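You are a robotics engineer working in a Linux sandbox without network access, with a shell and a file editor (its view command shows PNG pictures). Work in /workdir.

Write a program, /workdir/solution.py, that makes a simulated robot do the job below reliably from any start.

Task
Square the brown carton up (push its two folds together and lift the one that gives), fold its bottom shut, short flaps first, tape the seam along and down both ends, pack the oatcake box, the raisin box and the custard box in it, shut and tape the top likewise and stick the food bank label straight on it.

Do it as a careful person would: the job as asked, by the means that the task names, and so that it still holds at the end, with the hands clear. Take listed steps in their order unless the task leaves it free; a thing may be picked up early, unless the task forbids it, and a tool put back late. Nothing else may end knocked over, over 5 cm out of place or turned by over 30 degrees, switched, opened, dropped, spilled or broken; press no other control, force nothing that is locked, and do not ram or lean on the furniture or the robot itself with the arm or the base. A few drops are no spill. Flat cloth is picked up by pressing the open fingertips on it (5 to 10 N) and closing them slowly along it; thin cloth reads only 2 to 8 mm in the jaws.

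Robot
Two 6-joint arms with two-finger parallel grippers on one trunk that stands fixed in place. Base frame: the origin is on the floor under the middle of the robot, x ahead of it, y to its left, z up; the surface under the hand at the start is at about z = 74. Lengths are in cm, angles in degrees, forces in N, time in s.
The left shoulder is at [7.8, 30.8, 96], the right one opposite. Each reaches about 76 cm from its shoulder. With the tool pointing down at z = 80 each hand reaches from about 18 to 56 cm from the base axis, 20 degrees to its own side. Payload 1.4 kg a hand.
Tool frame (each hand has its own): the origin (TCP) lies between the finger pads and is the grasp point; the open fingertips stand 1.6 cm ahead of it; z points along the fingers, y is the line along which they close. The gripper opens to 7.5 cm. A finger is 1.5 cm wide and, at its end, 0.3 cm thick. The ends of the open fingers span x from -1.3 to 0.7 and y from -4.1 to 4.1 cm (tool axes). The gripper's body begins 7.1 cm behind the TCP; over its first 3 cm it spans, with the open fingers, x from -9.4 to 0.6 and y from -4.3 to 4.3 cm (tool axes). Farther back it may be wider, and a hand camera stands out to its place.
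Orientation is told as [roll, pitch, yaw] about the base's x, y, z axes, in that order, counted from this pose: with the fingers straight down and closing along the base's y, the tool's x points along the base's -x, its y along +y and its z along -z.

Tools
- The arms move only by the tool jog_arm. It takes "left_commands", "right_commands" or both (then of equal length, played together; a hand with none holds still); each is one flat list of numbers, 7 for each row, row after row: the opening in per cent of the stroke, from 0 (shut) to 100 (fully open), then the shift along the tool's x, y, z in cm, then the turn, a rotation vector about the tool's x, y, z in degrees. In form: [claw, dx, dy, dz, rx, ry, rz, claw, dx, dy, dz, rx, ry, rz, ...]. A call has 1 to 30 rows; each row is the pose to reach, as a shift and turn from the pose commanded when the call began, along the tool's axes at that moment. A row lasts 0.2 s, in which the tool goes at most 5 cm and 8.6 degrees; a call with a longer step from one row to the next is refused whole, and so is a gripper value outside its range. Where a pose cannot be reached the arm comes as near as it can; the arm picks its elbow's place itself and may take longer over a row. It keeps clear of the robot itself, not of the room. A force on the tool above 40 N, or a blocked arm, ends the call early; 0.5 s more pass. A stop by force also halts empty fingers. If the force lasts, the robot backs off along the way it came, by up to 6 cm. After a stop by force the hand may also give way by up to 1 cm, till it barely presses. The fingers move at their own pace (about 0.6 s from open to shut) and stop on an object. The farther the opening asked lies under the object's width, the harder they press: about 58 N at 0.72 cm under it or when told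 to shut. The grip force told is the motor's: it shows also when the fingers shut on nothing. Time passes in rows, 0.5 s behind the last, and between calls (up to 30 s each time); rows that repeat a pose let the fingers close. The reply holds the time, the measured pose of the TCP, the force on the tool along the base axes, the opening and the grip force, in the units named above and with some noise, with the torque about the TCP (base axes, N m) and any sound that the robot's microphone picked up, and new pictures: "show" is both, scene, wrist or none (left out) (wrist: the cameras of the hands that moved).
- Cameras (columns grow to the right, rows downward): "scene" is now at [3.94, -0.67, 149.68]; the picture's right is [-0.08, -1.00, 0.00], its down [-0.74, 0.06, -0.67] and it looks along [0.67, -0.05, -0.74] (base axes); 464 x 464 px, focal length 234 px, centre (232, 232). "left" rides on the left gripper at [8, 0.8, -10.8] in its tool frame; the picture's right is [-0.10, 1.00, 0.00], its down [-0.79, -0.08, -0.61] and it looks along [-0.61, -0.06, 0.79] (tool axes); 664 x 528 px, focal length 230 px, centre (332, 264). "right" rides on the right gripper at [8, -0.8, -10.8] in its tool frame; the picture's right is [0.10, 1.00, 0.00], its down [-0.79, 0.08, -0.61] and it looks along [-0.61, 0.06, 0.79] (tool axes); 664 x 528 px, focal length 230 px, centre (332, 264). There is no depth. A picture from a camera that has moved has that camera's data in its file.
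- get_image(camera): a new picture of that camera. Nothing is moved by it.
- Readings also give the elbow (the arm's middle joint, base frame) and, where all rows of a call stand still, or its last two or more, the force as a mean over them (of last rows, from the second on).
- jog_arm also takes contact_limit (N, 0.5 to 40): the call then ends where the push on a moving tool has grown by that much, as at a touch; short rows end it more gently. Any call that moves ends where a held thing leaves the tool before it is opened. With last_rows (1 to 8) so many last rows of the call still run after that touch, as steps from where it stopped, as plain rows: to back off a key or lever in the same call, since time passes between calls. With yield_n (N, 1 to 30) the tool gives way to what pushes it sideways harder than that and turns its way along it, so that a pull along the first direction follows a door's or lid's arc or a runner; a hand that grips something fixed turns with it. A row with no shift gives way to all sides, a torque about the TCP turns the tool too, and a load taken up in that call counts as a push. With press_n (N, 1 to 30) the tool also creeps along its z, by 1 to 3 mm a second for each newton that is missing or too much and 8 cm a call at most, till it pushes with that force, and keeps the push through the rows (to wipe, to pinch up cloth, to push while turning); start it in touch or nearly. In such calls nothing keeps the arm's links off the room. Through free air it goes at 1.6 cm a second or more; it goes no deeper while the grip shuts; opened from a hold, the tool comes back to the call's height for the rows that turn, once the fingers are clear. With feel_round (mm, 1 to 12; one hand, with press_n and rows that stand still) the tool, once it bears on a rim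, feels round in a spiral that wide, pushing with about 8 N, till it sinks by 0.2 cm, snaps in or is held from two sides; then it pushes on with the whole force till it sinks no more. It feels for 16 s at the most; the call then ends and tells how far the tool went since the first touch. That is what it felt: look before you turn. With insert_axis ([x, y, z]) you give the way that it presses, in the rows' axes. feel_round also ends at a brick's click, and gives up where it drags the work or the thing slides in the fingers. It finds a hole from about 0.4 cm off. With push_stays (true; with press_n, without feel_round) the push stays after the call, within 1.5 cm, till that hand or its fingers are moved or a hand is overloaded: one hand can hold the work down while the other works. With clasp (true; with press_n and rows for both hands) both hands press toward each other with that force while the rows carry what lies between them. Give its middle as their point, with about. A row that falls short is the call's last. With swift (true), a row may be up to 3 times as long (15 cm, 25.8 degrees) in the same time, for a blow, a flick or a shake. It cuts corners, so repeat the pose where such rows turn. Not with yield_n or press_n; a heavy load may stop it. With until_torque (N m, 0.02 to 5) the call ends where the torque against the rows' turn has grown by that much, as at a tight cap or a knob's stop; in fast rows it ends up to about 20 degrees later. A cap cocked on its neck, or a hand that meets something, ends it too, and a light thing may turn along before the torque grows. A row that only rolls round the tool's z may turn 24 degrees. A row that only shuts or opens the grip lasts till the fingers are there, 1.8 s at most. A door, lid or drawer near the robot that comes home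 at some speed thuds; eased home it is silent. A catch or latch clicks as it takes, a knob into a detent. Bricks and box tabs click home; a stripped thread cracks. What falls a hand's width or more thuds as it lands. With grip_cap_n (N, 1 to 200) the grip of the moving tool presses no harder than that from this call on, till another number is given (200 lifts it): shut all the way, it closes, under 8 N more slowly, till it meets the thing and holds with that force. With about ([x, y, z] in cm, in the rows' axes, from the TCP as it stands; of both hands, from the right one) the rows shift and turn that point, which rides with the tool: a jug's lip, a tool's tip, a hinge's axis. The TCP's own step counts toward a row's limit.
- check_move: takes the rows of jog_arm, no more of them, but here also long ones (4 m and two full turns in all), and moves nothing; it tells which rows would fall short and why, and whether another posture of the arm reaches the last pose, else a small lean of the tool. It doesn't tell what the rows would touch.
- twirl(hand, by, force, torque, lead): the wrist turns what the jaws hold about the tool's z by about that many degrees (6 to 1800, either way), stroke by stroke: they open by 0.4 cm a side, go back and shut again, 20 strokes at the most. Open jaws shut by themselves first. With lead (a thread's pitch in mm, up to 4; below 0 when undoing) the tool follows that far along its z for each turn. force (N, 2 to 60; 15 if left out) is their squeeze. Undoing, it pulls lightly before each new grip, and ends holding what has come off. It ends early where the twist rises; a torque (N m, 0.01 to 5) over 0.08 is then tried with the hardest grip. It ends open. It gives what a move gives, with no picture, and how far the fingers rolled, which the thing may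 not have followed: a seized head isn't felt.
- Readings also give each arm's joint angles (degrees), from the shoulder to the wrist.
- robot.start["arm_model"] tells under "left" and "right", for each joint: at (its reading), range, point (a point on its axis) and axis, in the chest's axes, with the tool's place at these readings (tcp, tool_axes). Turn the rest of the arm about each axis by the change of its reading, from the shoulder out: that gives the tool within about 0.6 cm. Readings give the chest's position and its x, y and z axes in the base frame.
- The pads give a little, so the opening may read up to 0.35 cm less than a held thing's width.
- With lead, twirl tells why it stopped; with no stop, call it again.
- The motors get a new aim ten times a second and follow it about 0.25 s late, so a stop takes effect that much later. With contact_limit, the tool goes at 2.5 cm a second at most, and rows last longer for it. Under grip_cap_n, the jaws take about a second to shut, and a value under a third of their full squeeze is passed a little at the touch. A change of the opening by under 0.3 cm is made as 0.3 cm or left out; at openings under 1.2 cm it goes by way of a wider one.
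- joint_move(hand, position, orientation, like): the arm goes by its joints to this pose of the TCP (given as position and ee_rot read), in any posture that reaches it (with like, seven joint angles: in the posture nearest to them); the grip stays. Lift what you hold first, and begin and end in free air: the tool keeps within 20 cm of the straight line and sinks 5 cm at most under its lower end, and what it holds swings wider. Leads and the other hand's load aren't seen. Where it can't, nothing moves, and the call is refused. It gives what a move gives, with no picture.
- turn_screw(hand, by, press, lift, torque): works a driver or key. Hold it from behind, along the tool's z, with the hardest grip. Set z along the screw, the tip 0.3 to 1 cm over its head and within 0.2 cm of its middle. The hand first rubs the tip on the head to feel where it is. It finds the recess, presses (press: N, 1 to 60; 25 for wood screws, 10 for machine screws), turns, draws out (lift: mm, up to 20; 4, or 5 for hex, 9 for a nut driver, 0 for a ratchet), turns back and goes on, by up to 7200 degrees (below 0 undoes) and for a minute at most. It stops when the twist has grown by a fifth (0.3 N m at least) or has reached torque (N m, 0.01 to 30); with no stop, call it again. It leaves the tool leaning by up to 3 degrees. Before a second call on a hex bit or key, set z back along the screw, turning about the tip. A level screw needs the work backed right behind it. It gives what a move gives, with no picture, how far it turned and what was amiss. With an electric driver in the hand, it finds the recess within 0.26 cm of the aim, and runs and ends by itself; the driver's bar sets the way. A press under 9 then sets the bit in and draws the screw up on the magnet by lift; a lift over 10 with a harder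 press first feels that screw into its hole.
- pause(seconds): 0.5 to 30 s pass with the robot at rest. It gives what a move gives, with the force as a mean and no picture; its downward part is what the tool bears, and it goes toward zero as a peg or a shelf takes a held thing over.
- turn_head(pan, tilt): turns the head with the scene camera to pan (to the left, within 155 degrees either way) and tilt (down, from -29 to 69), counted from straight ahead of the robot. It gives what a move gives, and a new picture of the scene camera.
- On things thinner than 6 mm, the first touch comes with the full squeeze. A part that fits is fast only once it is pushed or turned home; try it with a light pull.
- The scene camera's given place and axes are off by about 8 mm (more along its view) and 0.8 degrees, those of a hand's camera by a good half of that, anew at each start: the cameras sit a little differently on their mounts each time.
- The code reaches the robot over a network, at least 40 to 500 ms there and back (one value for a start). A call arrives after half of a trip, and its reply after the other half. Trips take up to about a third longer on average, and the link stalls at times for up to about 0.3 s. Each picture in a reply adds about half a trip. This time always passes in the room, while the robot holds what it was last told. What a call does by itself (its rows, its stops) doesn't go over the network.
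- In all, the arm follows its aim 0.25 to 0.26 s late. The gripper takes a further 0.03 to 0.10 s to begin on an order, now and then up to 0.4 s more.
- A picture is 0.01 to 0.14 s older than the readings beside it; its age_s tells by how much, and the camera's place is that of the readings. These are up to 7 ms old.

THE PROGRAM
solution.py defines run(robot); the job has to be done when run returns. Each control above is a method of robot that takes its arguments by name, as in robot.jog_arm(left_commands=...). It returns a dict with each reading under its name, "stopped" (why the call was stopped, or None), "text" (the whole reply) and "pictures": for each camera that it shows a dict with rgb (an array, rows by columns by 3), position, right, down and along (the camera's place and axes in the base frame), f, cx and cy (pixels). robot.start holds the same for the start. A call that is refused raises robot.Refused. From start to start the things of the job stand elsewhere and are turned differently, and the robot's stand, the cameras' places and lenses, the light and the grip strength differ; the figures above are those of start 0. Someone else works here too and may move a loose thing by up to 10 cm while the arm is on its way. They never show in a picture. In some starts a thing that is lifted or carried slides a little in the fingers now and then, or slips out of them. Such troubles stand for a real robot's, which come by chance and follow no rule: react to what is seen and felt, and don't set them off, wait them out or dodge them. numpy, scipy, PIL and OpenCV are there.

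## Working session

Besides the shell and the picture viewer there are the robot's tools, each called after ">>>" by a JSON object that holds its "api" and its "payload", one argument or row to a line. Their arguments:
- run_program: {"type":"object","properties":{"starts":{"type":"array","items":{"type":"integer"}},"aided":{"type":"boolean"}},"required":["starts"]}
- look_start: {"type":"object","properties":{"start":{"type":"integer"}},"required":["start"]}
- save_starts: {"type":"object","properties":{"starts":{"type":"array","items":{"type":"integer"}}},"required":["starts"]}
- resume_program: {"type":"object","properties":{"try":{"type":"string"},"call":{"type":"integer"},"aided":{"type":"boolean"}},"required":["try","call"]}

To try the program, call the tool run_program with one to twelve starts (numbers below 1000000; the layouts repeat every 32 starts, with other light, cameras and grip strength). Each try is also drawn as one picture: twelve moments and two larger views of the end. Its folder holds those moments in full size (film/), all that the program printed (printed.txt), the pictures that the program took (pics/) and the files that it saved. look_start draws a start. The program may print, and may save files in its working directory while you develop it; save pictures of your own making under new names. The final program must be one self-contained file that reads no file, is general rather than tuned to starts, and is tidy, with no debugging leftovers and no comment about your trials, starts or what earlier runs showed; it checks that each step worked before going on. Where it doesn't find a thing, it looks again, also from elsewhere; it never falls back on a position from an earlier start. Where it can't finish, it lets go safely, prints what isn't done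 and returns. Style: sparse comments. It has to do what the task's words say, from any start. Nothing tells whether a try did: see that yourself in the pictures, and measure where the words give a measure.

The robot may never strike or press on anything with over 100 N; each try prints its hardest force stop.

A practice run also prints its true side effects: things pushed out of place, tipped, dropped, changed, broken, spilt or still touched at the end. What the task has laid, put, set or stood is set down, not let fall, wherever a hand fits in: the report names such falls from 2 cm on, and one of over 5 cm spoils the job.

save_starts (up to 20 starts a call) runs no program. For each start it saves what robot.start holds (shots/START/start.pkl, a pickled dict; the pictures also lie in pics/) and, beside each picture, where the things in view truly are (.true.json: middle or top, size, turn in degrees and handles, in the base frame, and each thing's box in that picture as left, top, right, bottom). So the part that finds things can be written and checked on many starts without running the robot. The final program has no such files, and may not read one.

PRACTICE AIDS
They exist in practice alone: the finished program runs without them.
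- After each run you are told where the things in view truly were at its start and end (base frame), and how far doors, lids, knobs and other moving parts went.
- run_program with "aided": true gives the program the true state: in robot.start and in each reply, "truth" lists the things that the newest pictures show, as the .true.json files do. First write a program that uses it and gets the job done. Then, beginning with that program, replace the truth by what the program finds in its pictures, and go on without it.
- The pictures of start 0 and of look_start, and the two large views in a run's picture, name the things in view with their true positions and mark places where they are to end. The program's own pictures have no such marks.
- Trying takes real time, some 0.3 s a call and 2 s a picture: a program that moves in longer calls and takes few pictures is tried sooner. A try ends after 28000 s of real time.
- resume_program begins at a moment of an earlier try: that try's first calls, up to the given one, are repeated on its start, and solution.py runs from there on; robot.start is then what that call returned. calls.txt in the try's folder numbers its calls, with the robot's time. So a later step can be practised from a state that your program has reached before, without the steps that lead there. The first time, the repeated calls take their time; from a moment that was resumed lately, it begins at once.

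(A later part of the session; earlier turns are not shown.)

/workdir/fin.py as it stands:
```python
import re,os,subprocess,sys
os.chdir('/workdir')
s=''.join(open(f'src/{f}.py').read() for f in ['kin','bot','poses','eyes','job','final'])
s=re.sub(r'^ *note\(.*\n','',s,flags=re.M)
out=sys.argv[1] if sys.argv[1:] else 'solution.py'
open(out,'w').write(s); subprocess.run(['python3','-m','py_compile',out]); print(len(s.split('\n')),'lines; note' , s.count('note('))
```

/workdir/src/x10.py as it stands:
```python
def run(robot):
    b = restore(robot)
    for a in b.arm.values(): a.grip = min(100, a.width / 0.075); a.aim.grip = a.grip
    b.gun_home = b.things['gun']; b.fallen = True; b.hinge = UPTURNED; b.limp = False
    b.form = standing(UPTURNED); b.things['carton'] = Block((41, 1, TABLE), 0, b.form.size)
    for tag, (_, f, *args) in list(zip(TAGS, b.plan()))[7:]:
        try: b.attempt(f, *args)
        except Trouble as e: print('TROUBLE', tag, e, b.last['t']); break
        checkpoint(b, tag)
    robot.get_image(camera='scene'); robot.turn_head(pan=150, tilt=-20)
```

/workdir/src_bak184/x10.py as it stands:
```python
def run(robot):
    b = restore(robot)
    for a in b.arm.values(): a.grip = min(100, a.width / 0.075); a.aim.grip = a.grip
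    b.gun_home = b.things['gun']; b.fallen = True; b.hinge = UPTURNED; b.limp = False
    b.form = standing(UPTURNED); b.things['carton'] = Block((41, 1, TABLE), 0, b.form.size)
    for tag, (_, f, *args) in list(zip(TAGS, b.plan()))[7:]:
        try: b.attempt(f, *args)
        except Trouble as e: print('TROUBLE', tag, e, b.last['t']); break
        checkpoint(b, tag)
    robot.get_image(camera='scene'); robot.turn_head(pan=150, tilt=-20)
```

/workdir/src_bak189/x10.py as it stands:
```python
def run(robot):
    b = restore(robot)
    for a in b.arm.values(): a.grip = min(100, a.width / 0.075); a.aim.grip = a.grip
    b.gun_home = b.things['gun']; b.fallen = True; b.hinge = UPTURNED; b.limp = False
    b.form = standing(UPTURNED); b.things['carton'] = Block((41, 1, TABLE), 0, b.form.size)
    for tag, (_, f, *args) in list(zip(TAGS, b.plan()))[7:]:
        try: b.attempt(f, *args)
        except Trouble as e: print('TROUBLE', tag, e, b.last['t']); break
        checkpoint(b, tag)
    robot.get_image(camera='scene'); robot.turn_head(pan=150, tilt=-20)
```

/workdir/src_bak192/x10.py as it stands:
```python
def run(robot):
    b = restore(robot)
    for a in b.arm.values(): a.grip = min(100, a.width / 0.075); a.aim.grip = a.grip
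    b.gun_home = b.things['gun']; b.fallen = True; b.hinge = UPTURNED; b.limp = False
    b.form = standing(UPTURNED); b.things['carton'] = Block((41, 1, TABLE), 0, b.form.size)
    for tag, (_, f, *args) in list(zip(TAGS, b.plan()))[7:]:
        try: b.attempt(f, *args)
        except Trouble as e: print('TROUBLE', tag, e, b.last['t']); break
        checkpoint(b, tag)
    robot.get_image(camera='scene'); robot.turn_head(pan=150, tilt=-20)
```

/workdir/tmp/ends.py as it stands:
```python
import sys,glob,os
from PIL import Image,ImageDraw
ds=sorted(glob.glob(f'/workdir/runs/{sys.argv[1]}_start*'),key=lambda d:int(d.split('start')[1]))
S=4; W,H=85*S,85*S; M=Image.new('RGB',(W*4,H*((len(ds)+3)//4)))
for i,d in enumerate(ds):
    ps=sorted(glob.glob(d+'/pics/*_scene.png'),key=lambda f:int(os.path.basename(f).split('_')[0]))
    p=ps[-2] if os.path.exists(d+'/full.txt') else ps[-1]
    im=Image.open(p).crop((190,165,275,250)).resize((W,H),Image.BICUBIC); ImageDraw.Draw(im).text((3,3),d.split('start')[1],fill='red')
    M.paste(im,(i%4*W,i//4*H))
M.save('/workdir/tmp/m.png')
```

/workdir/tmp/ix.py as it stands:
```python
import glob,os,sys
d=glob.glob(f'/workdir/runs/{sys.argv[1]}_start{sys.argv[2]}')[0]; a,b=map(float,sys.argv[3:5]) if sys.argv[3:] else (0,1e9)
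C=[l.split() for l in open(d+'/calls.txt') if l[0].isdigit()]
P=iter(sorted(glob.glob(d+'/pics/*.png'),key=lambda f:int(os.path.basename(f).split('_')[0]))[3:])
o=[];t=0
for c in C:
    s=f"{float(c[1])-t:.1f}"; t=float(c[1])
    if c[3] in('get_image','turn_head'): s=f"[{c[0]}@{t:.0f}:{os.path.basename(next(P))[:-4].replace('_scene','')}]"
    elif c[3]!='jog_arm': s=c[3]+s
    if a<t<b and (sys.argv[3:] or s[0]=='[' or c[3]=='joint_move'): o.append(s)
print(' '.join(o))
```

```bash
cd /workdir && sed 's/\[7:\]/[8:9]/; s/Block((41, 1, TABLE)/Block((39, -1, TABLE)/' src/x10.py > src/x14.py && python3 mk.py 194_start5148@begin loud=fetch,gun,taped x14
```

```text
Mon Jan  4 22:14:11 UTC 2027
resume 194_start5148 call ['2', '4.3', 's', 'turn_head'] 4.3
undefined: set()
```

>>> {"api": "resume_program", "payload": {
  "try": "192_start5148",
  "call": 341,
  "aided": true
}}

```text
start 5148: the program ran to its end; ended at 769 s after 91 calls; force stops 0; side effects: none; picture: runs/195_start5148/film.png
truly, at the start (base frame, cm): brown carton middle [37.7, -11.9, 74.2], turned -71.0 degrees; oatcake box middle [29.4, 19.5, 76.0], turned -75.0 degrees; brown carton inside top [33.5, -13.3, 81.8], turned -71.0 degrees; raisin box middle [40.0, 16.4, 75.8], turned 70.0 degrees; custard box middle [53.2, 11.6, 76.1], turned -89.0 degrees; food bank label middle [66.8, 7.9, 81.5], turned -102.0 degrees; brown carton left bottom flap middle [28.5, -11.3, 74.8], turned to 0.0 degrees (shut 90.0, open 0.0); brown carton front bottom flap middle [29.3, -14.7, 74.2], turned to 0.0 degrees (shut 90.0, open 0.0); brown carton left wall middle [36.6, -8.5, 74.8], turned to 2.0 degrees (shut 90.0, open 0.0); brown carton left top flap middle [44.6, -5.8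, 74.8], turned to 0.0 degrees (shut 90.0, open 0.0); brown carton front top flap middle [46.1, -9.0, 74.2], turned to 0.0 degrees (shut 90.0, open 0.0); brown carton back bottom flap middle [34.1, -28.9, 75.1], turned to 0.0 degrees (shut 90.0, open 0.0); brown carton back wall middle [42.5, -26.1, 75.1], turned to 178.0 degrees (shut 90.0, open 0.0); brown carton back top flap middle [50.9, -23.2, 75.1], turned to 0.0 degrees (shut 90.0, open 0.0)
truly, at the end (base frame, cm): brown carton middle [45.7, -0.8, 86.6], turned 92.0 degrees; brown carton inside top [38.0, -1.0, 91.1], turned 92.0 degrees; food bank label middle [66.8, 7.9, 81.5], turned -102.0 degrees; red tape gun middle [41.2, -59.7, 76.9], turned 35.0 degrees; brown carton right wall middle [37.7, 10.5, 86.6], turned to 87.8 degrees (shut 90.0, open 0.0)
truly, parts that move: brown carton left bottom flap turns from 90 (shut) to 0 (open) degrees: 0 at the start, -0.7 to 158.5 on the way, 93.2 at the end; brown carton front bottom flap turns from 90 (shut) to 0 (open) degrees: 0 at the start, -2.9 to 90.4 on the way, 90.1 at the end; brown carton left wall turns from 90 (shut) to 0 (open) degrees: 2 at the start, 2 to 135 on the way, 87.8 at the end; brown carton left top flap turns from 90 (shut) to 0 (open) degrees: 0 at the start, 0 to 0 on the way, -0 at the end; brown carton front top flap turns from 90 (shut) to 0 (open) degrees: 0 at the start, -1.6 to 7.4 on the way, -0.9 at the end; brown carton back bottom flap turns from 90 (shut) to 0 (open) degrees: 0 at the start, -1.6 to 90.4 on the way, 88.8 at the end; brown carton back wall turns from 90 (shut) to 0 (open) degrees: 178 at the start, 45 to 178 on the way, 92.2 at the end; brown carton back top flap turns from 90 (shut) to 0 (open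) degrees: 0 at the start, -0.2 to 7.8 on the way, 1.6 at the end
[fetch t615] (90, -129) [60.6 -48.5 74. ] 109.40 1.00 red[60.6, -48.5, 82.7] y-70 t90 [59. -36. 74.] 50 Re[0.5 -1.3 0.6] 
[gun t624] 5.66 Re[0.1 -0.3 1.2] lw=88
[fetch t648] (0, 0) [56.2 -36.9 74. ] -89.40 1.36 red[56.0, -33.9, 76.9] y-90 t0 [44. -52. 74.] 40 Re[0.3 -1.  0.2] bbf=88 lbf=93 lw=88
[gun t657] 2.18 Re[0.1 -0.2 0.2] bbf=88 lbf=93 lw=88
[gun t696] 2.18 Le[0.1 0.2 0.2] Re[0.1 -0.1 0.6] bbf=88 btf=2 lbf=93 lw=88
[taped t765] 1.00 5.60
```

```bash
cd /workdir && python3 fin.py && cp solution.py sol196.py && cp -r src src_bak196 && python3 -m pyflakes solution.py 2>/dev/null; grep -n -i -E "truth|open\(|pickle|note\(|start [0-9]" solution.py; ls runs | grep -E "start61[4-9]" 
```

```text
2209 lines; note 0
```

>>> {"api": "run_program", "payload": {
  "starts": [6144,6146,6147,6149,6150,6152,6153,6155,6156,6158,6160,6172]
}}

```text
start 6144: the program ran to its end; ended at 1231 s after 708 calls; force stops 0; side effects: none; picture: runs/196_start6144/film.png
truly, at the start (base frame, cm): brown carton middle [47.8, -18.0, 74.2], turned -92.0 degrees; oatcake box middle [40.4, 10.5, 76.0], turned 91.0 degrees; brown carton inside top [43.3, -17.8, 81.8], turned -92.0 degrees; raisin box middle [54.3, 11.2, 75.8], turned 98.0 degrees; custard box middle [52.3, -1.1, 76.1], turned 171.0 degrees; food bank label middle [76.2, -3.0, 81.5], turned -64.0 degrees; brown carton left bottom flap middle [39.4, -14.1, 74.8], turned to 0.0 degrees (shut 90.0, open 0.0); brown carton front bottom flap middle [38.9, -17.6, 74.2], turned to 0.0 degrees (shut 90.0, open 0.0); brown carton left wall middle [47.9, -14.4, 74.8], turned to 2.0 degrees (shut 90.0, open 0.0); brown carton back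 bottom flap middle [38.3, -32.6, 75.1], turned to 0.0 degrees (shut 90.0, open 0.0); brown carton back wall middle [47.2, -32.9, 75.1], turned to 178.0 degrees (shut 90.0, open 0.0); brown carton left top flap middle [56.4, -14.8, 74.8], turned to 0.0 degrees (shut 90.0, open 0.0); brown carton front top flap middle [56.7, -18.3, 74.2], turned to 0.0 degrees (shut 90.0, open 0.0); brown carton back top flap middle [56.1, -33.3, 75.1], turned to 0.0 degrees (shut 90.0, open 0.0)
truly, at the end (base frame, cm): brown carton middle [49.3, -0.9, 79.2], turned -89.0 degrees; food bank label middle [44.3, -1.5, 84.5], turned 3.0 degrees
truly, parts that move: brown carton left bottom flap turns from 90 (shut) to 0 (open) degrees: 0 at the start, 0 to 160.9 on the way, 89.7 at the end; brown carton front bottom flap turns from 90 (shut) to 0 (open) degrees: 0 at the start, -2.2 to 90.6 on the way, 90 at the end; brown carton left wall turns from 90 (shut) to 0 (open) degrees: 2 at the start, 2 to 135 on the way, 88.4 at the end; brown carton back bottom flap turns from 90 (shut) to 0 (open) degrees: 0 at the start, -7.6 to 90.5 on the way, 90 at the end; brown carton back wall turns from 90 (shut) to 0 (open) degrees: 178 at the start, 45 to 178 on the way, 91.6 at the end; brown carton left top flap turns from 90 (shut) to 0 (open) degrees: 0 at the start, -0.8 to 96.8 on the way, 89.7 at the end; brown carton front top flap turns from 90 (shut) to 0 (open) degrees: 0 at the start, -1.5 to 90.3 on the way, 90 at the end; brown carton back top flap turns from 90 (shut) to 0 (open) degrees: 0 at the start, -3.5 to 90.3 on the way, 89.9 at the end
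clear_table: the raisin box has moved
The carton is packed, taped and labelled.

start 6146: the program ran to its end; ended at 1401 s after 721 calls; force stops 0; side effects: none; picture: runs/196_start6146/film.png
truly, at the start (base frame, cm): brown carton middle [37.0, -12.5, 74.2], turned -90.0 degrees; oatcake box middle [26.3, 6.2, 76.0], turned -99.0 degrees; brown carton inside top [32.5, -12.5, 81.8], turned -90.0 degrees; raisin box middle [37.3, 6.3, 75.8], turned 72.0 degrees; custard box middle [48.2, 11.4, 76.1], turned -106.0 degrees; food bank label middle [59.0, 0.0, 81.5], turned -90.0 degrees; brown carton left bottom flap middle [28.5, -9.0, 74.8], turned to 0.0 degrees (shut 90.0, open 0.0); brown carton front bottom flap middle [28.1, -12.5, 74.2], turned to 0.0 degrees (shut 90.0, open 0.0); brown carton left wall middle [37.0, -9.0, 74.8], turned to 2.0 degrees (shut 90.0, open 0.0); brown carton back bottom flap middle [28.1, -27.5, 75.1], turned to 0.0 degrees (shut 90.0, open 0.0); brown carton back wall middle [37.0, -27.5, 75.1], turned to 178.0 degrees (shut 90.0, open 0.0); brown carton left top flap middle [45.5, -9.0, 74.8], turned to 0.0 degrees (shut 90.0, open 0.0); brown carton front top flap middle [45.9, -12.5, 74.2], turned to 0.0 degrees (shut 90.0, open 0.0); brown carton back top flap middle [45.9, -27.5, 75.1], turned to 0.0 degrees (shut 90.0, open 0.0); label feeder middle [61.6, 0.0, 77.7], turned -90.0 degrees; red tape gun middle [43.4, -49.6, 76.9], turned 10.0 degrees
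truly, at the end (base frame, cm): brown carton middle [46.8, -1.0, 79.2], turned -91.0 degrees; food bank label middle [42.0, -0.6, 84.6], turned 179.0 degrees; red tape gun middle [41.4, -50.9, 76.9], turned 16.0 degrees
truly, parts that move: brown carton left bottom flap turns from 90 (shut) to 0 (open) degrees: 0 at the start, 0 to 163.7 on the way, 89.7 at the end; brown carton front bottom flap turns from 90 (shut) to 0 (open) degrees: 0 at the start, -2.4 to 90.6 on the way, 90 at the end; brown carton left wall turns from 90 (shut) to 0 (open) degrees: 2 at the start, 2 to 135 on the way, 87.8 at the end; brown carton back bottom flap turns from 90 (shut) to 0 (open) degrees: 0 at the start, -5.2 to 90.4 on the way, 90 at the end; brown carton back wall turns from 90 (shut) to 0 (open) degrees: 178 at the start, 45 to 178 on the way, 92.2 at the end; brown carton left top flap turns from 90 (shut) to 0 (open) degrees: 0 at the start, 0 to 96.8 on the way, 89.7 at the end; brown carton front top flap turns from 90 (shut) to 0 (open) degrees: 0 at the start, -1.7 to 90.3 on the way, 90 at the end; brown carton back top flap turns from 90 (shut) to 0 (open) degrees: 0 at the start, -3.8 to 90.3 on the way, 89.2 at the end
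The carton is packed, taped and labelled.

start 6147: the program ran to its end; ended at 1634 s after 899 calls; force stops 0; side effects: none; picture: runs/196_start6147/film.png
truly, at the start (base frame, cm): brown carton middle [47.0, -7.5, 74.2], turned -90.0 degrees; oatcake box middle [34.4, 17.0, 76.0], turned 64.0 degrees; brown carton inside top [42.5, -7.5, 81.8], turned -90.0 degrees; raisin box middle [47.7, 17.2, 75.8], turned 85.0 degrees; custard box middle [58.7, 15.9, 76.1], turned -134.0 degrees; food bank label middle [69.0, 5.0, 81.5], turned -90.0 degrees; brown carton front bottom flap middle [38.1, -7.5, 74.2], turned to 0.0 degrees (shut 90.0, open 0.0); brown carton left bottom flap middle [38.5, -4.0, 74.8], turned to 0.0 degrees (shut 90.0, open 0.0); brown carton back bottom flap middle [38.1, -22.5, 75.1], turned to 0.0 degrees (shut 90.0, open 0.0); brown carton left wall middle [47.0, -4.0, 74.8], turned to 2.0 degrees (shut 90.0, open 0.0); brown carton back wall middle [47.0, -22.5, 75.1], turned to 178.0 degrees (shut 90.0, open 0.0); brown carton left top flap middle [55.5, -4.0, 74.8], turned to 0.0 degrees (shut 90.0, open 0.0); brown carton front top flap middle [55.9, -7.5, 74.2], turned to 0.0 degrees (shut 90.0, open 0.0); brown carton back top flap middle [55.9, -22.5, 75.1], turned to 0.0 degrees (shut 90.0, open 0.0)
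truly, at the end (base frame, cm): brown carton middle [46.4, -0.3, 79.2], turned -86.0 degrees; food bank label middle [41.4, -1.1, 84.6], turned -174.0 degrees
truly, parts that move: brown carton front bottom flap turns from 90 (shut) to 0 (open) degrees: 0 at the start, -2.6 to 90.4 on the way, 90 at the end; brown carton left bottom flap turns from 90 (shut) to 0 (open) degrees: 0 at the start, -2.9 to 158.7 on the way, 89.6 at the end; brown carton back bottom flap turns from 90 (shut) to 0 (open) degrees: 0 at the start, -3.5 to 90.4 on the way, 90 at the end; brown carton left wall turns from 90 (shut) to 0 (open) degrees: 2 at the start, 2 to 135 on the way, 87.6 at the end; brown carton back wall turns from 90 (shut) to 0 (open) degrees: 178 at the start, 45 to 178 on the way, 92.4 at the end; brown carton left top flap turns from 90 (shut) to 0 (open) degrees: 0 at the start, -0.5 to 97.1 on the way, 89.7 at the end; brown carton front top flap turns from 90 (shut) to 0 (open) degrees: 0 at the start, -0.6 to 90.3 on the way, 90 at the end; brown carton back top flap turns from 90 (shut) to 0 (open) degrees: 0 at the start, -9.1 to 90.3 on the way, 89.4 at the end
square_up: found no hold on the lower layer
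square_up: the carton does not stay open
square_up: the carton does not stay open
square_up: the carton does not stay open
pack: the oatcake box has moved
pack: an arm was stopped on its way
tape_end: an arm was stopped on its way
stick_label: the label is not in the hand
The carton is packed, taped and labelled.

start 6149: the program ran to its end; ended at 1324 s after 740 calls; force stops 0; side effects: none; picture: runs/196_start6149/film.png
truly, at the start (base frame, cm): brown carton middle [47.4, -6.6, 74.2], turned -93.0 degrees; oatcake box middle [38.2, 20.4, 76.0], turned -72.0 degrees; brown carton inside top [42.9, -6.4, 81.8], turned -93.0 degrees; raisin box middle [48.5, 13.3, 75.8], turned -81.0 degrees; custard box middle [50.9, 29.0, 76.1], turned -107.0 degrees; food bank label middle [61.1, 10.3, 81.5], turned -124.0 degrees; brown carton front bottom flap middle [38.5, -6.1, 74.2], turned to 0.0 degrees (shut 90.0, open 0.0); brown carton left bottom flap middle [39.1, -2.6, 74.8], turned to 0.0 degrees (shut 90.0, open 0.0); brown carton back bottom flap middle [37.7, -21.1, 75.1], turned to 0.0 degrees (shut 90.0, open 0.0); brown carton left wall middle [47.6, -3.1, 74.8], turned to 2.0 degrees (shut 90.0, open 0.0); brown carton back wall middle [46.6, -21.6, 75.1], turned to 178.0 degrees (shut 90.0, open 0.0); brown carton left top flap middle [56.1, -3.5, 74.8], turned to 0.0 degrees (shut 90.0, open 0.0); brown carton front top flap middle [56.3, -7.1, 74.2], turned to 0.0 degrees (shut 90.0, open 0.0); label feeder middle [63.3, 8.8, 77.7], turned -124.0 degrees; brown carton back top flap middle [55.5, -22.0, 75.1], turned to 0.0 degrees (shut 90.0, open 0.0)
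truly, at the end (base frame, cm): brown carton middle [47.2, -0.2, 79.2], turned -88.0 degrees; food bank label middle [42.3, -0.7, 84.8], turned -175.0 degrees
truly, parts that move: brown carton front bottom flap turns from 90 (shut) to 0 (open) degrees: 0 at the start, -2.2 to 90.4 on the way, 90 at the end; brown carton left bottom flap turns from 90 (shut) to 0 (open) degrees: 0 at the start, 0 to 159.3 on the way, 89.7 at the end; brown carton back bottom flap turns from 90 (shut) to 0 (open) degrees: 0 at the start, -0.8 to 90.4 on the way, 90 at the end; brown carton left wall turns from 90 (shut) to 0 (open) degrees: 2 at the start, 2 to 135 on the way, 87.4 at the end; brown carton back wall turns from 90 (shut) to 0 (open) degrees: 178 at the start, 45 to 178 on the way, 92.6 at the end; brown carton left top flap turns from 90 (shut) to 0 (open) degrees: 0 at the start, 0 to 97.2 on the way, 89.7 at the end; brown carton front top flap turns from 90 (shut) to 0 (open) degrees: 0 at the start, -1.9 to 90.3 on the way, 90 at the end; brown carton back top flap turns from 90 (shut) to 0 (open) degrees: 0 at the start, -0.7 to 90.3 on the way, 87.9 at the end
The carton is packed, taped and labelled.

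start 6150: the program ran to its end; ended at 1687 s after 859 calls; force stops 0; side effects: none; picture: runs/196_start6150/film.png
truly, at the start (base frame, cm): oatcake box middle [35.4, 25.5, 76.0], turned -80.0 degrees; brown carton inside top [42.5, -2.5, 81.8], turned -90.0 degrees; raisin box middle [46.4, 18.4, 75.8], turned 4.0 degrees; custard box middle [53.7, 29.6, 76.1], turned -5.0 degrees; food bank label middle [69.0, 10.0, 81.5], turned -90.0 degrees; brown carton front bottom flap middle [38.1, -2.5, 74.2], turned to 0.0 degrees (shut 90.0, open 0.0); brown carton left bottom flap middle [38.5, 1.0, 74.8], turned to 0.0 degrees (shut 90.0, open 0.0); brown carton back bottom flap middle [38.1, -17.5, 75.1], turned to 0.0 degrees (shut 90.0, open 0.0); brown carton left wall middle [47.0, 1.0, 74.8], turned to 2.0 degrees (shut 90.0, open 0.0); brown carton back wall middle [47.0, -17.5, 75.1], turned to 178.0 degrees (shut 90.0, open 0.0); brown carton left top flap middle [55.5, 1.0, 74.8], turned to 0.0 degrees (shut 90.0, open 0.0); brown carton front top flap middle [55.9, -2.5, 74.2], turned to 0.0 degrees (shut 90.0, open 0.0); brown carton back top flap middle [55.9, -17.5, 75.1], turned to 0.0 degrees (shut 90.0, open 0.0)
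truly, at the end (base frame, cm): brown carton middle [47.0, -0.2, 79.2], turned -89.0 degrees; food bank label middle [41.8, -0.5, 84.5], turned -177.0 degrees
truly, parts that move: brown carton front bottom flap turns from 90 (shut) to 0 (open) degrees: 0 at the start, -1.9 to 90.5 on the way, 90 at the end; brown carton left bottom flap turns from 90 (shut) to 0 (open) degrees: 0 at the start, 0 to 159.4 on the way, 89.7 at the end; brown carton back bottom flap turns from 90 (shut) to 0 (open) degrees: 0 at the start, -8.4 to 90.5 on the way, 90 at the end; brown carton left wall turns from 90 (shut) to 0 (open) degrees: 2 at the start, 2 to 135 on the way, 87.4 at the end; brown carton back wall turns from 90 (shut) to 0 (open) degrees: 178 at the start, 45 to 178 on the way, 92.6 at the end; brown carton left top flap turns from 90 (shut) to 0 (open) degrees: 0 at the start, 0 to 96.8 on the way, 90 at the end; brown carton front top flap turns from 90 (shut) to 0 (open) degrees: 0 at the start, -2.1 to 90.3 on the way, 90.3 at the end; brown carton back top flap turns from 90 (shut) to 0 (open) degrees: 0 at the start, -6.8 to 90.4 on the way, 90 at the end
tape_end: an arm was stopped
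tape_end: an arm was stopped on its way
stick_label: the label is not in the hand
The carton is packed, taped and labelled.

start 6152: the program ran to its end; ended at 1324 s after 757 calls; force stops 0; side effects: none; picture: runs/196_start6152/film.png
truly, at the start (base frame, cm): brown carton middle [38.0, -4.2, 74.2], turned -60.0 degrees; oatcake box middle [31.1, 27.0, 76.0], turned -86.0 degrees; brown carton inside top [34.1, -6.4, 81.8], turned -60.0 degrees; raisin box middle [40.2, 18.2, 75.8], turned -109.0 degrees; custard box middle [51.5, 26.8, 76.1], turned 120.0 degrees; food bank label middle [60.9, 8.3, 81.5], turned -76.0 degrees; brown carton left bottom flap middle [28.9, -5.5, 74.8], turned to 0.0 degrees (shut 90.0, open 0.0); brown carton front bottom flap middle [30.3, -8.7, 74.2], turned to 0.0 degrees (shut 90.0, open 0.0); brown carton left wall middle [36.2, -1.2, 74.8], turned to 2.0 degrees (shut 90.0, open 0.0); brown carton back bottom flap middle [37.9, -21.6, 75.1], turned to 0.0 degrees (shut 90.0, open 0.0); brown carton left top flap middle [43.5, 3.1, 74.8], turned to 0.0 degrees (shut 90.0, open 0.0); brown carton back wall middle [45.6, -17.1, 75.1], turned to 178.0 degrees (shut 90.0, open 0.0); brown carton front top flap middle [45.6, 0.3, 74.2], turned to 0.0 degrees (shut 90.0, open 0.0); brown carton back top flap middle [53.2, -12.6, 75.1], turned to 0.0 degrees (shut 90.0, open 0.0); red tape gun middle [42.3, -37.7, 76.9], turned 11.0 degrees; label feeder middle [63.4, 9.0, 77.7], turned -76.0 degrees
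truly, at the end (base frame, cm): brown carton middle [46.7, -0.7, 79.2], turned -91.0 degrees; food bank label middle [42.2, -0.5, 84.6], turned 1.0 degrees; red tape gun middle [42.2, -37.9, 76.9], turned 11.0 degrees
truly, parts that move: brown carton left bottom flap turns from 90 (shut) to 0 (open) degrees: 0 at the start, 0 to 162.4 on the way, 89.7 at the end; brown carton front bottom flap turns from 90 (shut) to 0 (open) degrees: 0 at the start, -1.9 to 90.5 on the way, 90 at the end; brown carton left wall turns from 90 (shut) to 0 (open) degrees: 2 at the start, 2 to 135 on the way, 87.4 at the end; brown carton back bottom flap turns from 90 (shut) to 0 (open) degrees: 0 at the start, -5.2 to 90.4 on the way, 90 at the end; brown carton left top flap turns from 90 (shut) to 0 (open) degrees: 0 at the start, 0 to 96.8 on the way, 89.7 at the end; brown carton back wall turns from 90 (shut) to 0 (open) degrees: 178 at the start, 45 to 178 on the way, 92.6 at the end; brown carton front top flap turns from 90 (shut) to 0 (open) degrees: 0 at the start, -1.2 to 90.3 on the way, 90 at the end; brown carton back top flap turns from 90 (shut) to 0 (open) degrees: 0 at the start, -3.3 to 90.3 on the way, 89 at the end
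The carton is packed, taped and labelled.

start 6153: the program ran to its end; ended at 1261 s after 720 calls; force stops 0; side effects: none; picture: runs/196_start6153/film.png
truly, at the start (base frame, cm): brown carton middle [45.9, -16.8, 74.2], turned -54.0 degrees; oatcake box middle [30.3, 14.3, 76.0], turned -58.0 degrees; brown carton inside top [42.3, -19.4, 81.8], turned -54.0 degrees; raisin box middle [44.6, 18.2, 75.8], turned -12.0 degrees; custard box middle [52.9, 5.4, 76.1], turned 50.0 degrees; food bank label middle [66.7, 3.3, 81.5], turned -73.0 degrees; brown carton left bottom flap middle [37.0, -19.0, 74.8], turned to 0.0 degrees (shut 90.0, open 0.0); brown carton front bottom flap middle [38.8, -22.0, 74.2], turned to 0.0 degrees (shut 90.0, open 0.0); brown carton left wall middle [43.9, -13.9, 74.8], turned to 2.0 degrees (shut 90.0, open 0.0); brown carton back bottom flap middle [47.6, -34.1, 75.1], turned to 0.0 degrees (shut 90.0, open 0.0); brown carton left top flap middle [50.7, -8.9, 74.8], turned to 0.0 degrees (shut 90.0, open 0.0); brown carton front top flap middle [53.1, -11.5, 74.2], turned to 0.0 degrees (shut 90.0, open 0.0); brown carton back wall middle [54.8, -28.9, 75.1], turned to 178.0 degrees (shut 90.0, open 0.0); brown carton back top flap middle [62.0, -23.6, 75.1], turned to 0.0 degrees (shut 90.0, open 0.0); red tape gun middle [52.9, -52.0, 76.9], turned 24.0 degrees
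truly, at the end (base frame, cm): brown carton middle [46.9, -1.0, 79.2], turned -91.0 degrees; food bank label middle [42.7, -2.6, 84.5], turned 3.0 degrees
truly, parts that move: brown carton left bottom flap turns from 90 (shut) to 0 (open) degrees: 0 at the start, 0 to 161.7 on the way, 89.7 at the end; brown carton front bottom flap turns from 90 (shut) to 0 (open) degrees: 0 at the start, -3.1 to 90.5 on the way, 90 at the end; brown carton left wall turns from 90 (shut) to 0 (open) degrees: 2 at the start, 2 to 135 on the way, 87.4 at the end; brown carton back bottom flap turns from 90 (shut) to 0 (open) degrees: 0 at the start, -7.4 to 90.5 on the way, 90 at the end; brown carton left top flap turns from 90 (shut) to 0 (open) degrees: 0 at the start, 0 to 96.7 on the way, 89.8 at the end; brown carton front top flap turns from 90 (shut) to 0 (open) degrees: 0 at the start, -1.2 to 90.3 on the way, 90.1 at the end; brown carton back wall turns from 90 (shut) to 0 (open) degrees: 178 at the start, 45 to 178 on the way, 92.6 at the end; brown carton back top flap turns from 90 (shut) to 0 (open) degrees: 0 at the start, -7 to 90.3 on the way, 90.1 at the end
tape_end: an arm was stopped
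The carton is packed, taped and labelled.

start 6155: the program ran to its end; ended at 1170 s after 681 calls; force stops 0; side effects: none; picture: runs/196_start6155/film.png
truly, at the start (base frame, cm): brown carton middle [45.6, -14.8, 74.2], turned -91.0 degrees; oatcake box middle [36.1, 19.6, 76.0], turned -100.0 degrees; brown carton inside top [41.1, -14.7, 81.8], turned -91.0 degrees; raisin box middle [49.0, 6.6, 75.8], turned 25.0 degrees; custard box middle [47.8, 21.0, 76.1], turned -47.0 degrees; food bank label middle [70.5, 0.0, 81.5], turned -110.0 degrees; brown carton left bottom flap middle [37.1, -11.1, 74.8], turned to 0.0 degrees (shut 90.0, open 0.0); brown carton front bottom flap middle [36.7, -14.6, 74.2], turned to 0.0 degrees (shut 90.0, open 0.0); brown carton left wall middle [45.6, -11.3, 74.8], turned to 2.0 degrees (shut 90.0, open 0.0); brown carton back bottom flap middle [36.4, -29.6, 75.1], turned to 0.0 degrees (shut 90.0, open 0.0); brown carton back wall middle [45.3, -29.8, 75.1], turned to 178.0 degrees (shut 90.0, open 0.0); brown carton left top flap middle [54.1, -11.4, 74.8], turned to 0.0 degrees (shut 90.0, open 0.0); brown carton front top flap middle [54.4, -14.9, 74.2], turned to 0.0 degrees (shut 90.0, open 0.0); brown carton back top flap middle [54.2, -29.9, 75.1], turned to 0.0 degrees (shut 90.0, open 0.0)
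truly, at the end (base frame, cm): food bank label middle [42.6, -1.6, 84.5], turned -177.0 degrees; red tape gun middle [48.6, -50.9, 76.9], turned 11.0 degrees
truly, parts that move: brown carton left bottom flap turns from 90 (shut) to 0 (open) degrees: 0 at the start, 0 to 158.7 on the way, 89.7 at the end; brown carton front bottom flap turns from 90 (shut) to 0 (open) degrees: 0 at the start, -2.6 to 90.4 on the way, 90 at the end; brown carton left wall turns from 90 (shut) to 0 (open) degrees: 2 at the start, 2 to 135 on the way, 87.6 at the end; brown carton back bottom flap turns from 90 (shut) to 0 (open) degrees: 0 at the start, -4.4 to 90.5 on the way, 90 at the end; brown carton back wall turns from 90 (shut) to 0 (open) degrees: 178 at the start, 45 to 178 on the way, 92.4 at the end; brown carton left top flap turns from 90 (shut) to 0 (open) degrees: 0 at the start, 0 to 96.8 on the way, 89.8 at the end; brown carton front top flap turns from 90 (shut) to 0 (open) degrees: 0 at the start, -1.2 to 90.3 on the way, 90.1 at the end; brown carton back top flap turns from 90 (shut) to 0 (open) degrees: 0 at the start, -2.4 to 90.3 on the way, 89.8 at the end
The carton is packed, taped and labelled.

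start 6156: the program ran to its end; ended at 1530 s after 782 calls; force stops 0; side effects: none; picture: runs/196_start6156/film.png
truly, at the start (base frame, cm): brown carton middle [42.0, -17.5, 74.2], turned -90.0 degrees; oatcake box middle [30.9, 6.3, 76.0], turned -97.0 degrees; brown carton inside top [37.5, -17.5, 81.8], turned -90.0 degrees; raisin box middle [39.3, 7.3, 75.8], turned -88.0 degrees; custard box middle [48.8, 7.8, 76.1], turned -112.0 degrees; food bank label middle [64.0, -5.0, 81.5], turned -90.0 degrees; brown carton front bottom flap middle [33.1, -17.5, 74.2], turned to 0.0 degrees (shut 90.0, open 0.0); brown carton back bottom flap middle [33.1, -32.5, 75.1], turned to 0.0 degrees (shut 90.0, open 0.0); brown carton left bottom flap middle [33.5, -14.0, 74.8], turned to 0.0 degrees (shut 90.0, open 0.0); brown carton left wall middle [42.0, -14.0, 74.8], turned to 2.0 degrees (shut 90.0, open 0.0); brown carton back wall middle [42.0, -32.5, 75.1], turned to 178.0 degrees (shut 90.0, open 0.0); brown carton front top flap middle [50.9, -17.5, 74.2], turned to 0.0 degrees (shut 90.0, open 0.0); brown carton left top flap middle [50.5, -14.0, 74.8], turned to 0.0 degrees (shut 90.0, open 0.0); brown carton back top flap middle [50.9, -32.5, 75.1], turned to 0.0 degrees (shut 90.0, open 0.0); red tape gun middle [48.4, -54.6, 76.9], turned 10.0 degrees; label feeder middle [66.6, -5.0, 77.7], turned -90.0 degrees
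truly, at the end (base frame, cm): brown carton middle [47.0, -0.9, 79.2], turned -89.0 degrees; food bank label middle [42.1, -2.4, 84.5], turned -2.0 degrees; red tape gun middle [48.1, -54.1, 76.9], turned 12.0 degrees
truly, parts that move: brown carton front bottom flap turns from 90 (shut) to 0 (open) degrees: 0 at the start, -3 to 90.8 on the way, 90 at the end; brown carton back bottom flap turns from 90 (shut) to 0 (open) degrees: 0 at the start, -9.3 to 90.7 on the way, 90 at the end; brown carton left bottom flap turns from 90 (shut) to 0 (open) degrees: 0 at the start, 0 to 162.3 on the way, 89.7 at the end; brown carton left wall turns from 90 (shut) to 0 (open) degrees: 2 at the start, 2 to 135 on the way, 89.2 at the end; brown carton back wall turns from 90 (shut) to 0 (open) degrees: 178 at the start, 45 to 178 on the way, 90.8 at the end; brown carton front top flap turns from 90 (shut) to 0 (open) degrees: 0 at the start, -1.4 to 90.3 on the way, 90.1 at the end; brown carton left top flap turns from 90 (shut) to 0 (open) degrees: 0 at the start, -0.9 to 96.8 on the way, 89.9 at the end; brown carton back top flap turns from 90 (shut) to 0 (open) degrees: 0 at the start, -5.8 to 90.3 on the way, 90.2 at the end
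stick_label: the label has moved
stick_label: the label has moved
stick_label: the label has moved
The carton is packed, taped and labelled.

start 6158: the program ran to its end; ended at 1409 s after 798 calls; force stops 0; side effects: none; picture: runs/196_start6158/film.png
truly, at the start (base frame, cm): brown carton middle [42.0, -17.5, 74.2], turned -90.0 degrees; oatcake box middle [29.5, 14.3, 76.0], turned -99.0 degrees; brown carton inside top [37.5, -17.5, 81.8], turned -90.0 degrees; raisin box middle [29.3, 1.9, 75.8], turned -4.0 degrees; custard box middle [58.5, 7.7, 76.1], turned 157.0 degrees; food bank label middle [64.0, -5.0, 81.5], turned -90.0 degrees; brown carton front bottom flap middle [33.1, -17.5, 74.2], turned to 0.0 degrees (shut 90.0, open 0.0); brown carton left bottom flap middle [33.5, -14.0, 74.8], turned to 0.0 degrees (shut 90.0, open 0.0); brown carton left wall middle [42.0, -14.0, 74.8], turned to 2.0 degrees (shut 90.0, open 0.0); brown carton back bottom flap middle [33.1, -32.5, 75.1], turned to 0.0 degrees (shut 90.0, open 0.0); brown carton back wall middle [42.0, -32.5, 75.1], turned to 178.0 degrees (shut 90.0, open 0.0); brown carton left top flap middle [50.5, -14.0, 74.8], turned to 0.0 degrees (shut 90.0, open 0.0); brown carton front top flap middle [50.9, -17.5, 74.2], turned to 0.0 degrees (shut 90.0, open 0.0); brown carton back top flap middle [50.9, -32.5, 75.1], turned to 0.0 degrees (shut 90.0, open 0.0); label feeder middle [66.6, -5.0, 77.7], turned -90.0 degrees; red tape gun middle [48.4, -54.6, 76.9], turned 10.0 degrees
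truly, at the end (base frame, cm): brown carton middle [46.4, -1.1, 79.2], turned -89.0 degrees; food bank label middle [42.1, -3.3, 84.5], turned 0.0 degrees; red tape gun middle [48.7, -55.3, 76.9], turned 8.0 degrees
truly, parts that move: brown carton front bottom flap turns from 90 (shut) to 0 (open) degrees: 0 at the start, -3.2 to 90.5 on the way, 89.9 at the end; brown carton left bottom flap turns from 90 (shut) to 0 (open) degrees: 0 at the start, 0 to 161.2 on the way, 89.7 at the end; brown carton left wall turns from 90 (shut) to 0 (open) degrees: 2 at the start, 2 to 135 on the way, 87.7 at the end; brown carton back bottom flap turns from 90 (shut) to 0 (open) degrees: 0 at the start, -6.9 to 90.4 on the way, 89.9 at the end; brown carton back wall turns from 90 (shut) to 0 (open) degrees: 178 at the start, 45 to 178 on the way, 92.3 at the end; brown carton left top flap turns from 90 (shut) to 0 (open) degrees: 0 at the start, -2 to 96.8 on the way, 89.8 at the end; brown carton front top flap turns from 90 (shut) to 0 (open) degrees: 0 at the start, -0.7 to 90.4 on the way, 90 at the end; brown carton back top flap turns from 90 (shut) to 0 (open) degrees: 0 at the start, -5.5 to 90.3 on the way, 90 at the end
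clear_table: an arm was stopped on its way
tape_end: an arm was stopped
stick_label: the label is not in the hand
stick_label: the carton has moved
stick_label: the label is not in the hand
The carton is packed, taped and labelled.

start 6160: the program ran to its end; ended at 1318 s after 723 calls; force stops 0; side effects: none; picture: runs/196_start6160/film.png
truly, at the start (base frame, cm): oatcake box middle [44.0, 20.0, 76.0], turned -78.0 degrees; brown carton inside top [47.7, -8.9, 81.8], turned -93.0 degrees; raisin box middle [47.1, 8.3, 75.8], turned -179.0 degrees; custard box middle [62.6, 21.2, 76.1], turned 148.0 degrees; food bank label middle [70.4, -1.5, 81.5], turned -93.0 degrees; brown carton back bottom flap middle [42.6, -23.6, 75.1], turned to 0.0 degrees (shut 90.0, open 0.0); brown carton front bottom flap middle [43.3, -8.6, 74.2], turned to 0.0 degrees (shut 90.0, open 0.0); brown carton left bottom flap middle [43.9, -5.2, 74.8], turned to 0.0 degrees (shut 90.0, open 0.0); brown carton back wall middle [51.5, -24.0, 75.1], turned to 178.0 degrees (shut 90.0, open 0.0); brown carton left wall middle [52.4, -5.6, 74.8], turned to 2.0 degrees (shut 90.0, open 0.0); brown carton back top flap middle [60.4, -24.5, 75.1], turned to 0.0 degrees (shut 90.0, open 0.0); brown carton front top flap middle [61.1, -9.5, 74.2], turned to 0.0 degrees (shut 90.0, open 0.0); brown carton left top flap middle [60.8, -6.0, 74.8], turned to 0.0 degrees (shut 90.0, open 0.0)
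truly, at the end (base frame, cm): brown carton middle [49.6, -0.2, 79.2], turned -88.0 degrees; food bank label middle [45.7, -0.1, 84.5], turned 180.0 degrees; red tape gun middle [52.4, -48.5, 76.9], turned -4.0 degrees
truly, parts that move: brown carton back bottom flap turns from 90 (shut) to 0 (open) degrees: 0 at the start, -8.1 to 90.6 on the way, 90 at the end; brown carton front bottom flap turns from 90 (shut) to 0 (open) degrees: 0 at the start, -1.7 to 90.5 on the way, 90 at the end; brown carton left bottom flap turns from 90 (shut) to 0 (open) degrees: 0 at the start, 0 to 162.5 on the way, 89.7 at the end; brown carton back wall turns from 90 (shut) to 0 (open) degrees: 178 at the start, 45 to 178 on the way, 92.3 at the end; brown carton left wall turns from 90 (shut) to 0 (open) degrees: 2 at the start, 2 to 135 on the way, 87.7 at the end; brown carton back top flap turns from 90 (shut) to 0 (open) degrees: 0 at the start, -6 to 90.3 on the way, 90.1 at the end; brown carton front top flap turns from 90 (shut) to 0 (open) degrees: 0 at the start, -1 to 90.3 on the way, 90.3 at the end; brown carton left top flap turns from 90 (shut) to 0 (open) degrees: 0 at the start, 0 to 96.8 on the way, 90 at the end
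The carton is packed, taped and labelled.

start 6172: the program ran to its end; ended at 1436 s after 660 calls; force stops 0; side effects: none; picture: runs/196_start6172/film.png
truly, at the start (base frame, cm): brown carton middle [37.7, -11.9, 74.2], turned -71.0 degrees; oatcake box middle [29.4, 19.5, 76.0], turned -75.0 degrees; brown carton inside top [33.5, -13.3, 81.8], turned -71.0 degrees; raisin box middle [40.0, 16.4, 75.8], turned 70.0 degrees; custard box middle [53.2, 11.6, 76.1], turned -89.0 degrees; food bank label middle [66.8, 7.8, 81.5], turned -102.0 degrees; brown carton front bottom flap middle [29.3, -14.7, 74.2], turned to 0.0 degrees (shut 90.0, open 0.0); brown carton left wall middle [36.6, -8.6, 74.8], turned to 2.0 degrees (shut 90.0, open 0.0); brown carton left bottom flap middle [28.5, -11.3, 74.8], turned to 0.0 degrees (shut 90.0, open 0.0); brown carton back wall middle [42.5, -26.1, 75.1], turned to 178.0 degrees (shut 90.0, open 0.0); brown carton back bottom flap middle [34.1, -28.9, 75.1], turned to 0.0 degrees (shut 90.0, open 0.0); brown carton left top flap middle [44.6, -5.8, 74.8], turned to 0.0 degrees (shut 90.0, open 0.0); brown carton front top flap middle [46.1, -9.0, 74.2], turned to 0.0 degrees (shut 90.0, open 0.0); brown carton back top flap middle [50.9, -23.2, 75.1], turned to 0.0 degrees (shut 90.0, open 0.0); red tape gun middle [45.3, -52.6, 76.9], turned 29.0 degrees; label feeder middle [69.4, 7.3, 77.7], turned -102.0 degrees
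truly, at the end (base frame, cm): brown carton middle [46.7, -1.1, 79.2], turned -92.0 degrees; food bank label middle [42.0, -0.3, 84.6], turned 180.0 degrees; red tape gun middle [45.0, -54.0, 76.9], turned 25.0 degrees
truly, parts that move: brown carton front bottom flap turns from 90 (shut) to 0 (open) degrees: 0 at the start, -2.7 to 90.5 on the way, 90 at the end; brown carton left wall turns from 90 (shut) to 0 (open) degrees: 2 at the start, 2 to 135 on the way, 88.2 at the end; brown carton left bottom flap turns from 90 (shut) to 0 (open) degrees: 0 at the start, 0 to 159.8 on the way, 89.7 at the end; brown carton back wall turns from 90 (shut) to 0 (open) degrees: 178 at the start, 45 to 178 on the way, 91.9 at the end; brown carton back bottom flap turns from 90 (shut) to 0 (open) degrees: 0 at the start, -1.2 to 90.4 on the way, 90 at the end; brown carton left top flap turns from 90 (shut) to 0 (open) degrees: 0 at the start, 0 to 97.1 on the way, 89.7 at the end; brown carton front top flap turns from 90 (shut) to 0 (open) degrees: 0 at the start, -1.9 to 90.3 on the way, 90 at the end; brown carton back top flap turns from 90 (shut) to 0 (open) degrees: 0 at the start, -0.6 to 90.3 on the way, 88.7 at the end
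The carton is packed, taped and labelled.
```

```bash
cd /workdir && python3 tmp/ends.py 196; python3 tmp/lab.py 196; echo; python3 tmp/ix.py 196 6147 60 330 | grep -o '\[[^]]*\]' | tr '\n' ' '; echo;  python3 tmp/ix.py 196 6156 1380 1530 | grep -o '\[[^]]*\]' | tr '\n' ' '; echo; python3 tmp/ix.py 196 6158 1200 1410 | grep -o '\[[^]]*\]' | tr '\n' ' '
```

```text
6156 -1 -3.2 3.0 | 6158 -1 -1.2 3.9 | 6144 -1 1.5 3.0 | 6152 -1 2.0 3.6 | 6153 -1 2.8 4.1 | 6160 1 -2.8 4.1 | 6155 1 -1.2 3.5 | 6146 1 -0.5 3.1 | 6147 1 0.5 2.9 | 6172 1 0.7 3.6 | 6150 1 0.8 2.9 | 6149 1 2.2 3.2 | 
[51@76:061] [52@76:062] [53@77:063] [55@83:066] [77@129:095] [79@136:097] [89@153:109] [92@161:112] [96@177:117] [100@189:122] [101@190:123] [103@194:125] [109@208:132] [111@213:134] [121@231:145] [124@238:148] [128@255:153] [132@266:157] [133@267:158] [135@272:160] [141@286:166] [143@292:168] [153@309:179] [156@316:182] 
[715@1381:752] [717@1386:754] [726@1404:763] [728@1409:765_right] [740@1428:777] [752@1460:789] [755@1469:792] [761@1481:798] [763@1487:800] [772@1512:809] [774@1516:811_right] [781@1529:818] [782@1530:819] 
[691@1204:729_right] [693@1210:731] [694@1210:732] [696@1215:734_left] [709@1233:747] [712@1239:750] [714@1244:752_right] [725@1260:763] [728@1265:766] [730@1272:768] [737@1284:775] [742@1290:780] [745@1296:783] [747@1301:785_right] [757@1316:795] [768@1345:806] [771@1353:809] [777@1364:815] [779@1369:817] [788@1392:826] [790@1396:828_right] [797@1409:835] [798@1409:836] 
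```

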